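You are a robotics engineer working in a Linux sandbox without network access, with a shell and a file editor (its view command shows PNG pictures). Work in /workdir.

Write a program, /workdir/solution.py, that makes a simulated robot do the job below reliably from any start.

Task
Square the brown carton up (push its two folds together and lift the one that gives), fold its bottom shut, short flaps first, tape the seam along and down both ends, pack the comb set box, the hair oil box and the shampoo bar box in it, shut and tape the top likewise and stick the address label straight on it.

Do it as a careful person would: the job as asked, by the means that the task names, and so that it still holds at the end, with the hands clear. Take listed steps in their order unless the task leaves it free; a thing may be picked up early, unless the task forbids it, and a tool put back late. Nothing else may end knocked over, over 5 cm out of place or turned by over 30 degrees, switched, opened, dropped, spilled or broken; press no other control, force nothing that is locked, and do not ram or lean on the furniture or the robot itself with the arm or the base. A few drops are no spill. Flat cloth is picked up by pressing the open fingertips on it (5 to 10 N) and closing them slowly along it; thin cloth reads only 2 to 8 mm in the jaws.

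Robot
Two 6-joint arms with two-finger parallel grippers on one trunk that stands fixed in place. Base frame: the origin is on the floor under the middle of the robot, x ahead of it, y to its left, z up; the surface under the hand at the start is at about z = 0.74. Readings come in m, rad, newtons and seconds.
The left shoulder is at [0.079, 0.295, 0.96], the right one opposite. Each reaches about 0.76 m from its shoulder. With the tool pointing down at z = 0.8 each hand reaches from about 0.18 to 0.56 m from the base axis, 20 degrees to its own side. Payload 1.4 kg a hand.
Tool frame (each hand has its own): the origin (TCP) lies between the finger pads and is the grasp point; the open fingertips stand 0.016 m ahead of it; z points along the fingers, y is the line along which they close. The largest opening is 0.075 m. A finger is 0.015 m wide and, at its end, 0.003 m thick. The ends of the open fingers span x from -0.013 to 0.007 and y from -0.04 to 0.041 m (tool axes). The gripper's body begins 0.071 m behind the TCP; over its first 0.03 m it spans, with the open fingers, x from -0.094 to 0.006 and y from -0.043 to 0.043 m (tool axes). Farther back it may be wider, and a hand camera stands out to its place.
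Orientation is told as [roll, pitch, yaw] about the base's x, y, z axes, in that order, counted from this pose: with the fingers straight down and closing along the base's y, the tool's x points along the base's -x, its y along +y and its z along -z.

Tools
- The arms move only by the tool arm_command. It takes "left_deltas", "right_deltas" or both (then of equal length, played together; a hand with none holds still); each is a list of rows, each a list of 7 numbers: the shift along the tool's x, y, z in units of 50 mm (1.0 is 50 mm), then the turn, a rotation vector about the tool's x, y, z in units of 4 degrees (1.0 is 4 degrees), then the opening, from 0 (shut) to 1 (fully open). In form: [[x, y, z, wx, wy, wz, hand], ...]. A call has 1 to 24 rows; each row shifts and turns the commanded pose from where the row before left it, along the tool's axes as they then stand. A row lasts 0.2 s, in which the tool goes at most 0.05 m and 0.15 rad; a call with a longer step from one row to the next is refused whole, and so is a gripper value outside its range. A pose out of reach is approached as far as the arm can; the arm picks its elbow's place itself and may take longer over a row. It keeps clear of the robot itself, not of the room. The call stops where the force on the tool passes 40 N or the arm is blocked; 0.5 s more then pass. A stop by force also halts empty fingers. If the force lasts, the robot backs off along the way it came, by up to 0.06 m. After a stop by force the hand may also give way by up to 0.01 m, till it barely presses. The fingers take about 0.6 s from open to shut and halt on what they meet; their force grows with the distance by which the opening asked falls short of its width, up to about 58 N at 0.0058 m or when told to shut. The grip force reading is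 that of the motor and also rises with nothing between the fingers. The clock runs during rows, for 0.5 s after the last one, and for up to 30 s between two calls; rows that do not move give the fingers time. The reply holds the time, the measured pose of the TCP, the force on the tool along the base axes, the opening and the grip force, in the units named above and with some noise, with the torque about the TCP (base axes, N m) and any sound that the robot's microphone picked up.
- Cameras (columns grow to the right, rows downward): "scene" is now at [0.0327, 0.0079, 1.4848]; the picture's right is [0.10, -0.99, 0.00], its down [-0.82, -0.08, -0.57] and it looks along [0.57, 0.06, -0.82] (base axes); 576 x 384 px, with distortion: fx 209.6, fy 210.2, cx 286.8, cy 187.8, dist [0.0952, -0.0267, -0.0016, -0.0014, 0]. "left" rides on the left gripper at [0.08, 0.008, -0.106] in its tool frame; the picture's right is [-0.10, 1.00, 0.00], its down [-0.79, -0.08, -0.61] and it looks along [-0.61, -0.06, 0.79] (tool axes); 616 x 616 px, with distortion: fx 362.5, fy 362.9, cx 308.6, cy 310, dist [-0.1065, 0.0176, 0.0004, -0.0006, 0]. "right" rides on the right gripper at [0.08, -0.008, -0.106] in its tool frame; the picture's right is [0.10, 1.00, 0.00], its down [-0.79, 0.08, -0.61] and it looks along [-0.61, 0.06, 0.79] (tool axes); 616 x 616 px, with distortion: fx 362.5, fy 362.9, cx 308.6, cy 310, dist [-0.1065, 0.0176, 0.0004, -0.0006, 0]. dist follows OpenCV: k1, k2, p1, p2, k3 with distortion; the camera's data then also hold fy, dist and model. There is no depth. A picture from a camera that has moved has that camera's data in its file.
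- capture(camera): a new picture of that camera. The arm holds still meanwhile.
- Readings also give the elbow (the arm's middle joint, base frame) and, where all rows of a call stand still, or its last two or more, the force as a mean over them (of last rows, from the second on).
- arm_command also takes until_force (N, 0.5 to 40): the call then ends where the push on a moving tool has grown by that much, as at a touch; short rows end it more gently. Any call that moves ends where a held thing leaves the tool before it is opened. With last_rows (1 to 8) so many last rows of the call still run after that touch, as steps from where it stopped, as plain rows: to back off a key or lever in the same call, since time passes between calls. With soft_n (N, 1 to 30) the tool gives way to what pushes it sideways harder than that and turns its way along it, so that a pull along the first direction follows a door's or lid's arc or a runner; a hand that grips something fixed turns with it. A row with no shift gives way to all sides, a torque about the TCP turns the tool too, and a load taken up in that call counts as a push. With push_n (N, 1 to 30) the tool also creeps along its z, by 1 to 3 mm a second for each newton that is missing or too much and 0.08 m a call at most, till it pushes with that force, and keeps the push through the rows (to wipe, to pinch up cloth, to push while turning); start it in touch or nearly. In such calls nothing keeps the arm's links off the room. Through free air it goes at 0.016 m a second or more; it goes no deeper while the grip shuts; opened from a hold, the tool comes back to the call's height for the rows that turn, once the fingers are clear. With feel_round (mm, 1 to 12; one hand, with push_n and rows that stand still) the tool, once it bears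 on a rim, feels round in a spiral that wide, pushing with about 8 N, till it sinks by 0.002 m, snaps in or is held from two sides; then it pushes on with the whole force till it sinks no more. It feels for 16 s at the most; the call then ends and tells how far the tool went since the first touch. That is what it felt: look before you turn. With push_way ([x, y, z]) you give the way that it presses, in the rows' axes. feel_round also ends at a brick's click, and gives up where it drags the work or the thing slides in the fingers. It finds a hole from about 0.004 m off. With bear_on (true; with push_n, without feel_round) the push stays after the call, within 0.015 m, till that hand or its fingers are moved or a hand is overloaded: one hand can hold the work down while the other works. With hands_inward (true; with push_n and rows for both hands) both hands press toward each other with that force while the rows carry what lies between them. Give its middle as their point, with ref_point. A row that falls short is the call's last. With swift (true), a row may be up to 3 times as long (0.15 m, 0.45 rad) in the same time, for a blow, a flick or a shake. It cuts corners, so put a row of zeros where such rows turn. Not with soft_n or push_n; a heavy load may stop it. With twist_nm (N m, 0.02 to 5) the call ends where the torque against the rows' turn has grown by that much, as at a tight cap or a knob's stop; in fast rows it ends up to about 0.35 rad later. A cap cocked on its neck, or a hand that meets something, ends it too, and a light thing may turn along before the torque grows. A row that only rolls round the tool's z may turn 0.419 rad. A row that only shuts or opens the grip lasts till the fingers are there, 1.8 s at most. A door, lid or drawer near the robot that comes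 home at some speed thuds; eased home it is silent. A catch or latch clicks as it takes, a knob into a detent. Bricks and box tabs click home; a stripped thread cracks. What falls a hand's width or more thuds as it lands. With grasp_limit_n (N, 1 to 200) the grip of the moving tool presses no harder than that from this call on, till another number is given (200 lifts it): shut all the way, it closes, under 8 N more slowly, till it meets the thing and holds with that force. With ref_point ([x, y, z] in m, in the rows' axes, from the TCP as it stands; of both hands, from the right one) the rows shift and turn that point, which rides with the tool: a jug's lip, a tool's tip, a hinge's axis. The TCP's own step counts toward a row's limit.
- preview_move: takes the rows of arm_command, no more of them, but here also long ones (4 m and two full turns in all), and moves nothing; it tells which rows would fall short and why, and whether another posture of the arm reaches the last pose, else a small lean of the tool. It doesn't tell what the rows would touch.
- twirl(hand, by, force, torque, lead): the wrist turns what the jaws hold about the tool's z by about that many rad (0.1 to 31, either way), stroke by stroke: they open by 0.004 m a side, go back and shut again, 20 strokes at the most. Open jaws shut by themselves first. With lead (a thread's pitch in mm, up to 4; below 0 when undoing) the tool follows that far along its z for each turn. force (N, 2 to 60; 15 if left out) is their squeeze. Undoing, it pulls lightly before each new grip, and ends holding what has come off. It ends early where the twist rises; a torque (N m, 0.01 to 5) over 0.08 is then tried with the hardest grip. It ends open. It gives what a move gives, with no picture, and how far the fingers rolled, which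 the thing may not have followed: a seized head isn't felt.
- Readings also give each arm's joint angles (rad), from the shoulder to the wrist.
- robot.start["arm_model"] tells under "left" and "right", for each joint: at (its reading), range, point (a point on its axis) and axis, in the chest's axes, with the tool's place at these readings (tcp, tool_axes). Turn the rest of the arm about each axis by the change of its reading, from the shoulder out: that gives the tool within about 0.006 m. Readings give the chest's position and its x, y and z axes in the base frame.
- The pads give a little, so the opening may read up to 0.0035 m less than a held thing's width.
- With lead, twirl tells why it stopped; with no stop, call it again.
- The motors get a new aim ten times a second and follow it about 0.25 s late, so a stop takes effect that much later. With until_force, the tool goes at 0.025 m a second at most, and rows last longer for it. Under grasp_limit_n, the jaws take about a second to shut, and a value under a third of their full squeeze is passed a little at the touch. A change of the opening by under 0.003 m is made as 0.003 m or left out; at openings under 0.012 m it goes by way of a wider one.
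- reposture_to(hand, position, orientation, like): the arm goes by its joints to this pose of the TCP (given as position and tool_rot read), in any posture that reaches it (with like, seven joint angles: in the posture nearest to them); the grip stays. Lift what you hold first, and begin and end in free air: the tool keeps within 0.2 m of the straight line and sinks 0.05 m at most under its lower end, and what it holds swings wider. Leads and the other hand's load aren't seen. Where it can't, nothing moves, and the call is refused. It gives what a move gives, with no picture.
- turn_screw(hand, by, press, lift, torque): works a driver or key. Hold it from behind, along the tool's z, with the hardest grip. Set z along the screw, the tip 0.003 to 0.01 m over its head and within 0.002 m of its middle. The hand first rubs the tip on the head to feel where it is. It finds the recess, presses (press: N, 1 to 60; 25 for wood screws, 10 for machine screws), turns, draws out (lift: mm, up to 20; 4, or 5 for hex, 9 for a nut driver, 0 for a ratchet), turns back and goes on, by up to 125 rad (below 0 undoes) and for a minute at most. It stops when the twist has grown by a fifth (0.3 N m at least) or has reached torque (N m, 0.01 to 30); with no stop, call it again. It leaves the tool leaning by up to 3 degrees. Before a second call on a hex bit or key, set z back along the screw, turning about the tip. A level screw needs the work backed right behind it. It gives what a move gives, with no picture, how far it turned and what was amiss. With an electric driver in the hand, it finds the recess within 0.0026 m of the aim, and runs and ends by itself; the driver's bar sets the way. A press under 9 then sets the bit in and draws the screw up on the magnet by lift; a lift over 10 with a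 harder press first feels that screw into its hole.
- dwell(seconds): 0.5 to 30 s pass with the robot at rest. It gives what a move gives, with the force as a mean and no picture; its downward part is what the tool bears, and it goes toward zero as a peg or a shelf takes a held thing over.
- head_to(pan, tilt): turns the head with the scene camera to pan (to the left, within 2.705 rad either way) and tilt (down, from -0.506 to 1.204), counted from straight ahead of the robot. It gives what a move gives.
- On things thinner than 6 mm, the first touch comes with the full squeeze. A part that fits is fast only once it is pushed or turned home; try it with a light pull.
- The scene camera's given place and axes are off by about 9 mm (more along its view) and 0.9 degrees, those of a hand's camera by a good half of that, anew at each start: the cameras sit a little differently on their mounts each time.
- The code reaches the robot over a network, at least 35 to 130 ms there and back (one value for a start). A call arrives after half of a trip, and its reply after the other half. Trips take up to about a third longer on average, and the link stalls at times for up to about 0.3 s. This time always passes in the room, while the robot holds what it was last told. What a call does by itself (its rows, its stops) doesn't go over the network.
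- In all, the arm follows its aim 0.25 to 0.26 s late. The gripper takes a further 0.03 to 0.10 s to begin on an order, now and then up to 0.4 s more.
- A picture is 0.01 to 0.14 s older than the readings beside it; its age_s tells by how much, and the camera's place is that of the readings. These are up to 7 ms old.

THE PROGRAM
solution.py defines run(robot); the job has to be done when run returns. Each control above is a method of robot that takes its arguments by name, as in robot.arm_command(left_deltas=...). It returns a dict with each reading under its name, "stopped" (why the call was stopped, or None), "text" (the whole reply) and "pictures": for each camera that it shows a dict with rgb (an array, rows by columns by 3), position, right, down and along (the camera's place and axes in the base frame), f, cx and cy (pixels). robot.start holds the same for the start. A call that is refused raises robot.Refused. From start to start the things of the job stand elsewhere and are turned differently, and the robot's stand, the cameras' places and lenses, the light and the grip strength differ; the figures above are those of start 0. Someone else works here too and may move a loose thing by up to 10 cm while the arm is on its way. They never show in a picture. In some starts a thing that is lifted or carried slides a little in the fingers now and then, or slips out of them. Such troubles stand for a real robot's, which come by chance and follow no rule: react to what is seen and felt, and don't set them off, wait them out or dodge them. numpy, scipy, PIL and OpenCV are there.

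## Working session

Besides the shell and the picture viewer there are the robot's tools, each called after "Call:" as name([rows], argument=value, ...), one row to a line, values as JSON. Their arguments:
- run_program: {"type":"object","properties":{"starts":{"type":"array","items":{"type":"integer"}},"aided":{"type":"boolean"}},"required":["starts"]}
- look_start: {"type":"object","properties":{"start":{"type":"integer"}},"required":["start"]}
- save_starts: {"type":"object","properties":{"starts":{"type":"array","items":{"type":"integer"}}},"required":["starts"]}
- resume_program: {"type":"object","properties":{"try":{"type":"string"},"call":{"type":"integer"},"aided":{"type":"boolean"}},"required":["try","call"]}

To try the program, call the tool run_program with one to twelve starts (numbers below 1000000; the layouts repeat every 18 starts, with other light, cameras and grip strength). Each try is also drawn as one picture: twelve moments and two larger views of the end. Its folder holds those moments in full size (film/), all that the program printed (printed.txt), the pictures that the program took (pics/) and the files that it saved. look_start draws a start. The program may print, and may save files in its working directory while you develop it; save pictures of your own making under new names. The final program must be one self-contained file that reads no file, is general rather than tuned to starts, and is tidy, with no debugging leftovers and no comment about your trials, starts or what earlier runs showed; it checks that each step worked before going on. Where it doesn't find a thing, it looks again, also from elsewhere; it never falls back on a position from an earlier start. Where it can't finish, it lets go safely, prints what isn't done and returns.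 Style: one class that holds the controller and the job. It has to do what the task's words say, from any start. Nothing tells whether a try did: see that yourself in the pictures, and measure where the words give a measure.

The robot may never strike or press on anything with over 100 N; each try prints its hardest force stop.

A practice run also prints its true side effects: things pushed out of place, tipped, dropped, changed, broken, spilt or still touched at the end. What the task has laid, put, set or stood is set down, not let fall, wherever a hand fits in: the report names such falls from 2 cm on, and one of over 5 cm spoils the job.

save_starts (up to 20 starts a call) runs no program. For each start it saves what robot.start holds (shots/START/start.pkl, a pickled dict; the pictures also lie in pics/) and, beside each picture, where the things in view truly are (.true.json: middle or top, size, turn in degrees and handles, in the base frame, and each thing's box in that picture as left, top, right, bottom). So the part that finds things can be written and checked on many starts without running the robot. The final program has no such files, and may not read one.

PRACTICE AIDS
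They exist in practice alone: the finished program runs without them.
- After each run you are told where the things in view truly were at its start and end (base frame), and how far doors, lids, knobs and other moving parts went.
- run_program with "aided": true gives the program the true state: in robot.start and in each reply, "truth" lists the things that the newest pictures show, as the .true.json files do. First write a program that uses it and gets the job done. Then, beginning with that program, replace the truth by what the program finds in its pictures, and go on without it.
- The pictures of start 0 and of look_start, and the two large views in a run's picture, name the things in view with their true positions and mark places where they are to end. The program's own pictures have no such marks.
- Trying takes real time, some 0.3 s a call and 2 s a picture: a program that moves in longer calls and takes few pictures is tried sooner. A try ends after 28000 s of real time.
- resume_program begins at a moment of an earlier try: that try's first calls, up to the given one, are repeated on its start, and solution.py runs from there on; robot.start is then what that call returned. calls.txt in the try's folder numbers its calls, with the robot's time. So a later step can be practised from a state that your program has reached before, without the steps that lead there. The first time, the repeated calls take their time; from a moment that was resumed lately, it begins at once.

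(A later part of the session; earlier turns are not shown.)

View /workdir/tmp/m.png

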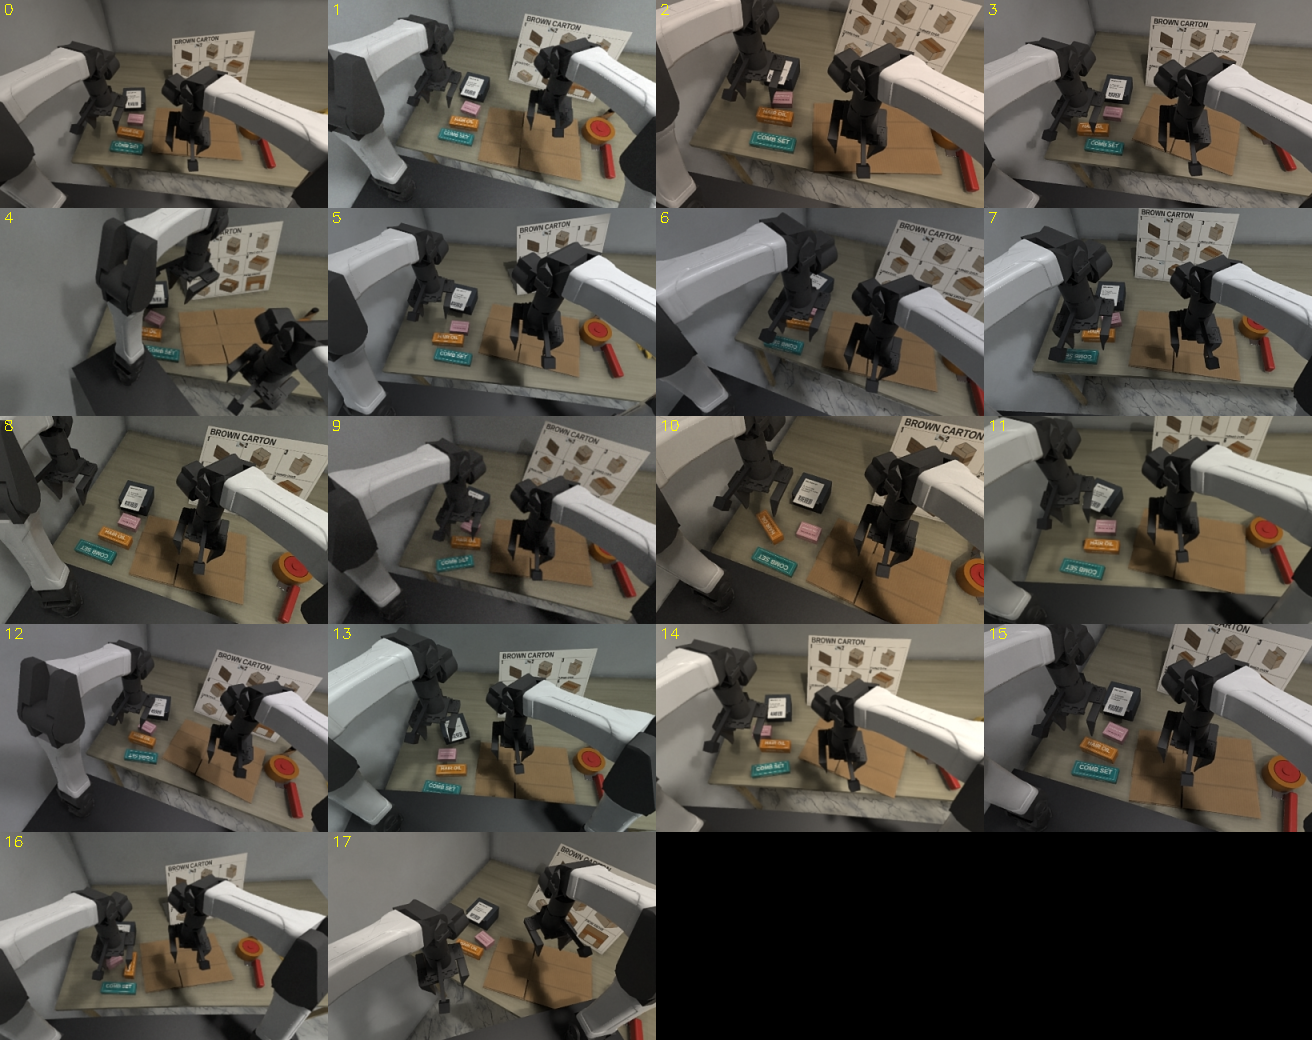

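```bash
cd /workdir && ls && wc -l src/* steps.py dev.py
```

```text
b.sh
build.sh
dev.py
exp
lib.py
p.sh
pics
runs
shots
solution.py
src
start0
steps.py
tmp
v.sh
  104 src/00_head.py
  204 src/10_motion.py
   59 src/15_travel.py
  126 src/20_calib.py
  165 steps.py
  146 dev.py
  804 total
```

```bash
cd /workdir && cat src/00_head.py src/10_motion.py
```

```text
"""Square up, fold, tape, pack and label a brown carton with two arms."""
import itertools

import numpy as np
import cv2
from scipy.sparse import coo_matrix
from scipy.sparse.csgraph import connected_components
from scipy.spatial.transform import Rotation

HANDS = ("left", "right")
SIDE = {"left": 1.0, "right": -1.0}
TOOL_DOWN = np.diag([-1.0, 1.0, -1.0])
X, Y, Z = np.eye(3)
JOINT_LOW = np.array([-2.583, -1.536, 0.035, -1.536, 0.035, -2.059])
JOINT_HIGH = np.array([3.019, 2.059, 3.054, 1.536, 3.107, 2.059])
FULL_OPENING = 0.075
TIP = np.array([-0.002, 0.0, 0.016])
JOINT_FLEX = np.array([0, 0.0012, 0, 0.0075, 0.016, 0.016])
JOINT_STIFFNESS = np.array([80.0, 80.0, 80.0, 10.0, 10.0, 10.0])
JOINT_FRICTION = np.array([0.004, 0.010, 0.010, 0.007, 0.007, 0.006])

# Balls (x, y, z, radius) that fill the arm: a finger, from its pad; the hand, in the tool's frame; the wrist motor.
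FINGER_BALLS = np.array([(-.002, .003, .011, .005), (-.008, .007, -.008, .008), (-.030, .007, -.016, .007),
                         (-.006, .011, -.032, .012), (-.055, .012, -.038, .011), (-.005, .014, -.058, .015),
                         (-.045, .014, -.060, .016), (-.080, .014, -.060, .016)])
HAND_BALLS = np.array([(-.070, 0, -.100, .030), (-.020, 0, -.100, .030), (-.044, 0, -.125, .036),
                       (-.044, 0, -.170, .034), (.035, 0, -.122, .012), (.083, 0, -.118, .021)])
WRIST_BALLS = np.array([(.045, 0, .031), (.080, 0, .033), (.050, .045, .032)])
TRUNK = ((-.07, 0, .43), (.46, .86, .866))


def unit(v):
    v = np.asarray(v, float)
    return v / np.linalg.norm(v)


def rot(axis, degrees):
    return Rotation.from_rotvec(unit(axis) * np.radians(degrees)).as_matrix()


def pose(position=(0, 0, 0), rotation=np.eye(3)):
    frame = np.eye(4)
    frame[:3, :3] = rotation
    frame[:3, 3] = position
    return frame


def inverse(frame):
    return pose(-frame[:3, :3].T @ frame[:3, 3], frame[:3, :3].T)


def apply(frame, points):
    return np.asarray(points, float) @ frame[:3, :3].T + frame[:3, 3]


def shifted(frame, shift):
    return pose(frame[:3, 3] + np.asarray(shift, float), frame[:3, :3])


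def turn_between(a, b):
    """Rotation vector, in the axes of frame a, that turns it into frame b."""
    return Rotation.from_matrix(a[:3, :3].T @ b[:3, :3]).as_rotvec()


def blend(a, b, t):
    turn = Rotation.from_rotvec(turn_between(a, b) * t).as_matrix()
    return pose(a[:3, 3] + t * (b[:3, 3] - a[:3, 3]), a[:3, :3] @ turn)


def tool_axes(fingers, camera_side):
    """Tool rotation with z along `fingers` and x (the camera's side) towards `camera_side`."""
    z = unit(fingers)
    x = unit(np.asarray(camera_side, float) - z * np.dot(z, camera_side))
    return np.column_stack([x, np.cross(z, x), z])


def down(yaw=0.0, lean=0.0):
    """Fingers down, turned by yaw, their tips leaning away from the camera's side by lean (degrees)."""
    return rot(Z, yaw) @ rot(Y, -lean) @ TOOL_DOWN


def tip_at(point, rotation):
    """Tool pose that puts the fingertips at a point."""
    return pose(np.asarray(point, float) - rotation @ TIP, rotation)


def box_distance(points, frame, size):
    """Distance of points from a box around a frame's origin (negative inside)."""
    beyond = np.abs(apply(inverse(frame), points)) - np.asarray(size) / 2
    return np.linalg.norm(np.maximum(beyond, 0), axis=-1) + np.minimum(beyond.max(axis=-1), 0)


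def newton_step(residuals, x, nudge=1e-4):
    """One Gauss-Newton step towards the least squares of a function."""
    here = residuals(x)
    slopes = np.column_stack([(residuals(x + nudge * e) - here) / nudge for e in np.eye(len(x))])
    return -np.linalg.solve(slopes.T @ slopes, slopes.T @ here)


class Failed(Exception):
    """A step of the job could not be done."""


class CartonPacker:
    def __init__(self, robot):
        self.robot = robot
        self.state = robot.start
        self.chest = np.array(self.state["chest position"], float)
        self.command = {h: self.reading(h) for h in HANDS}
        self.aim = dict(self.command)
        self.opening = {h: self.width(h) for h in HANDS}
        self.push = {h: np.zeros(3) for h in HANDS}
        self.errors = {"left": np.zeros(15), "right": np.zeros(15), "scene": np.zeros(6)}
        self.mount = {h: inverse(self.command[h]) @ self.given_frame(self.state["pictures"][h]) for h in HANDS}
        self.drag = {h: np.zeros(6) for h in HANDS}
        self.working_point = {h: TIP for h in HANDS}
        self.load = {h: (0.0, TIP) for h in HANDS}
        self.carried = {h: np.zeros((0, 4)) for h in HANDS}
        self.obstacles = {}

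    # ------------------------------------------------------------------ kinematics

    def reading(self, hand):
        turn = Rotation.from_euler("xyz", self.state[hand + "_tool_rot"]).as_matrix()
        return pose(self.state[hand + "_position"], turn @ TOOL_DOWN)

    def force(self, hand):
        return np.array(self.state[hand + "_contact_force"], float)

    def width(self, hand):
        return self.state[hand + "_gripper_width"]

    def links(self, hand, q):
        """Tool pose for joint angles, with a point and the axis of every joint."""
        side = SIDE[hand]
        offsets = ((0.06, 0.3 * side, 0), (0.02, 0, 0), (0, 0, 0.264), (-0.06, 0, 0.245), (0, 0, -0.074), (0, 0, 0))
        local_axes = (-side * Z, Y, Y, Y, side * X, side * Z)
        point, turn, points, axes = self.chest, np.eye(3), [], []
        for offset, axis, angle in zip(offsets, local_axes, q - (0, 0, 0, np.pi, np.pi / 2, 0)):
            point = point + turn @ offset
            points.append(point)
            axes.append(turn @ axis)
            turn = turn @ cv2.Rodrigues(axis * angle)[0]
        turn = turn @ TOOL_DOWN
        return pose(point + turn @ (0.044, 0, 0.1663), turn), np.array(points), np.array(axes)

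    def joints_for(self, hand, frame):
        """Joint angles for a tool pose and their least distance from a limit (negative: out of reach)."""
        side = SIDE[hand]
        wrist = apply(frame, (-0.044, 0, -0.1663)) - self.chest - (0.06, 0.3 * side, 0)
        azimuth = np.arctan2(wrist[1], wrist[0])
        c, s = np.cos(azimuth), np.sin(azimuth)
        m = np.array([[c, s, 0], [-s, c, 0], [0, 0, 1]]) @ frame[:3, :3] @ TOOL_DOWN
        pitch = np.pi + np.arctan2(m[0, 2], m[2, 2])
        if pitch > 1.7 * np.pi:
            pitch -= 2 * np.pi
        sway = -np.arcsin(np.clip(m[1, 2], -1, 1))
        roll = np.arctan2(m[1, 0], m[1, 1])
        out = np.hypot(wrist[0], wrist[1]) - 0.02 - 0.074 * np.sin(pitch)
        up = wrist[2] - 0.074 * np.cos(pitch)
        upper, fore = 0.264, np.hypot(0.245, 0.06)
        cosine = (out ** 2 + up ** 2 - upper ** 2 - fore ** 2) / (2 * upper * fore)
        bend = np.arccos(np.clip(cosine, -1, 1))
        shoulder = np.arctan2(out, up) - np.arctan2(fore * np.sin(bend), upper + fore * np.cos(bend))
        elbow = bend + np.arctan2(0.06, 0.245)
        q = np.array([-side * azimuth, shoulder, elbow, pitch - shoulder - elbow, np.pi / 2 + side * sway, side * roll])
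        margin = min(np.min(q - JOINT_LOW), np.min(JOINT_HIGH - q), 4 * (0.985 - cosine))
        return q, margin

    def torques(self, hand, q, *loads):
        """Joint torques from forces, each given with its point of attack in the tool's frame."""
        frame, points, axes = self.links(hand, q)
        return np.sum(axes * sum(np.cross(apply(frame, at) - points, force) for force, at in loads), axis=1)

    def sag(self, hand, q):
        """How far the weight of the hand and its load bends each joint beyond its reading."""
        weight, centre = self.load[hand]
        return JOINT_FLEX * self.torques(hand, q, (-11.0 * Z, (-0.04, 0, -0.13)), (-weight * Z, centre))

    def true_pose(self, hand, q, errors=None):
        errors = self.errors[hand] if errors is None else errors
        return shifted(self.links(hand, q + errors[:6] + self.sag(hand, q))[0], errors[6:9])

    def motor_angles(self, hand, frame):
        """Joint readings at which the tool truly has this pose."""
        q = self.joints_for(hand, shifted(frame, -self.errors[hand][6:9]))[0]
        return q - self.errors[hand][:6] - self.sag(hand, q)

    def tool(self, hand):
        return self.true_pose(hand, self.joints_for(hand, self.reading(hand))[0])

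    def reach(self, hand, frames):
        """The least margin to the joints' limits over these tool poses."""
        worst = np.inf
        for frame in frames:
            q, margin = self.joints_for(hand, shifted(frame, -self.errors[hand][6:9]))
            q = q - self.errors[hand][:6]
            worst = min(worst, margin, np.min(q - JOINT_LOW), np.min(JOINT_HIGH - q))
        return worst

    def balls(self, hand, frame, opening):
        """Centres and radii of balls that fill an arm, from the fingertips to the upper arm."""
        q = self.joints_for(hand, frame)[0]
        _, points, axes = self.links(hand, q)
        finger = FINGER_BALLS + (0, opening / 2, 0, 0)
        on_tool = np.vstack([finger, finger * (1, -1, 1, 1), HAND_BALLS, self.carried[hand]])
        shoulder, elbow, fore, wrist = points[1:5]
        motor = wrist + np.outer(WRIST_BALLS[:, 0], SIDE[hand] * axes[4]) + np.outer(WRIST_BALLS[:, 1], unit(fore - wrist))
        arm = np.vstack([np.linspace(fore, elbow, 6), np.linspace(elbow, shoulder, 6)[1:4]])
        radii = np.r_[on_tool[:, 3], WRIST_BALLS[:, 2], .042, .032, .03, .032, .04, .045, .04, .04, .04]
        return np.vstack([apply(frame, on_tool[:, :3]), motor, arm]), radii

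    def body_gap(self, hand, centres, radii):
        """Clearance of an arm's balls from the trunk, the head's column and the arm's own foot."""
        centres, radii = centres[:-8], radii[:-8]
        column = np.hypot(centres[:, 0] + 0.04, centres[:, 1]) - 0.025
        from_foot = centres - (0.06, 0.3 * SIDE[hand], 0.965)
        foot = np.linalg.norm(np.c_[from_foot[:, :2], np.maximum(from_foot[:, 2], 0)], axis=1) - 0.055
        return np.min(np.minimum.reduce([box_distance(centres, pose(TRUNK[0]), TRUNK[1]), column, foot]) - radii)

    @staticmethod
    def gap_between(one, other):
        return np.min(np.linalg.norm(one[0][:, None] - other[0], axis=2) - one[1][:, None] - other[1])

    # ------------------------------------------------------------------ motion

    def call(self, name, **arguments):
        reply = getattr(self.robot, name)(**arguments)
        if "time_s" in reply:
            self.state = reply
        return reply

    def move(self, left=None, right=None, speed=1.0, **options):
        """Lead the hands through waypoints.

        A waypoint is a tool pose, an opening (m), a force for the fingertips to exert (N), or a tuple of these.
        """
        paths = {h: p if isinstance(p, list) else [p] for h, p in zip(HANDS, (left, right)) if p is not None}
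        rows = {h: [] for h in paths}
        at = {h: (self.opening[h], self.push[h], self.aim[h]) for h in paths}
        for i in range(max(map(len, paths.values()))):
            goals, count = {h: list(at[h]) for h in paths}, 1
            for h, path in paths.items():
                entry = path[min(i, len(path) - 1)]
                for part in entry if isinstance(entry, tuple) else (entry,):
                    goals[h][np.ndim(part)] = part
                size = max(np.linalg.norm(goals[h][2][:3, 3] - at[h][2][:3, 3]) / 0.035,
                           np.linalg.norm(turn_between(at[h][2], goals[h][2])) / 0.11)
                size += np.linalg.norm(goals[h][1] - at[h][1]) / 6
                count = max(count, int(np.ceil(size / speed - 1e-6)))
            for h in paths:
                for t in np.arange(1, count + 1) / count:
                    rows[h].append((goals[h][0], at[h][1] + t * (goals[h][1] - at[h][1]), blend(at[h][2], goals[h][2], t)))
            at = goals
        return self.play(rows, **options)

    def play(self, rows, **options):
        """Send rows of (opening, force, pose); returns why the motion was stopped, or None."""
        for first in range(0, len(next(iter(rows.values()))), 24):
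            deltas = {}
            for h, listed in rows.items():
                deltas[h + "_deltas"] = []
                before = self.motor_angles(h, self.aim[h])
                for self.opening[h], self.push[h], self.aim[h] in listed[first:first + 24]:
                    q = self.motor_angles(h, self.aim[h])
                    self.drag[h] = np.clip(self.drag[h] + 2 * (q - before), -JOINT_FRICTION, JOINT_FRICTION)
                    deltas[h + "_deltas"].append(self.row(h, q))
                    before = q
            reply = self.call("arm_command", **deltas, **options)
            stopped = reply["stopped"] or ("out of reach" if "out of reach" in reply["text"] else None)
            if stopped:
                for h in HANDS if reply["stopped"] else rows:
                    self.command[h], self.aim[h] = self.reading(h), self.tool(h)
                    self.drag[h], self.push[h] = np.zeros(6), np.zeros(3)
                return stopped
        return None

    def row(self, hand, q):
        """The row that commands these joint readings, with allowance for friction and for the force to exert."""
        weight, centre = self.load[hand]
        torques = self.torques(hand, q, (self.push[hand], self.working_point[hand]), (weight * Z, centre))
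        q = q + self.drag[hand] + torques / JOINT_STIFFNESS
        frame = self.links(hand, np.clip(q, JOINT_LOW + 0.002, JOINT_HIGH - 0.002))[0]
        shift = apply(inverse(self.command[hand]), frame[:3, 3])
        turn = turn_between(self.command[hand], frame)
        part = 1 / max(1.0, np.linalg.norm(shift) / 0.049, np.linalg.norm(turn) / 0.148)
        self.command[hand] = blend(self.command[hand], frame, part)
        opening = np.clip(self.opening[hand] / FULL_OPENING, 0, 1)
        return [float(v) for v in (*(part * shift / 0.05), *(part * np.degrees(turn) / 4), opening)]

    def miss(self, hand):
        """Where the working point is, counted from where it is meant to be."""
        return apply(self.tool(hand), self.working_point[hand]) - apply(self.aim[hand], self.working_point[hand])

    def settle(self, *hands, tolerance=0.0012):
        """In free air, take up what the joints' friction has left of the last motion."""
        for _ in range(4):
            off = [h for h in hands if np.linalg.norm(self.miss(h)) > tolerance]
            if not off:
                return
            deltas = {}
            for h in off:
                wanted = self.motor_angles(h, self.aim[h])
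                lag = wanted - self.joints_for(h, self.reading(h))[0]
                self.drag[h] = np.clip(self.drag[h] + lag, -JOINT_FRICTION - 0.03, JOINT_FRICTION + 0.03)
                deltas[h + "_deltas"] = [self.row(h, wanted)]
            self.call("arm_command", **deltas)
```

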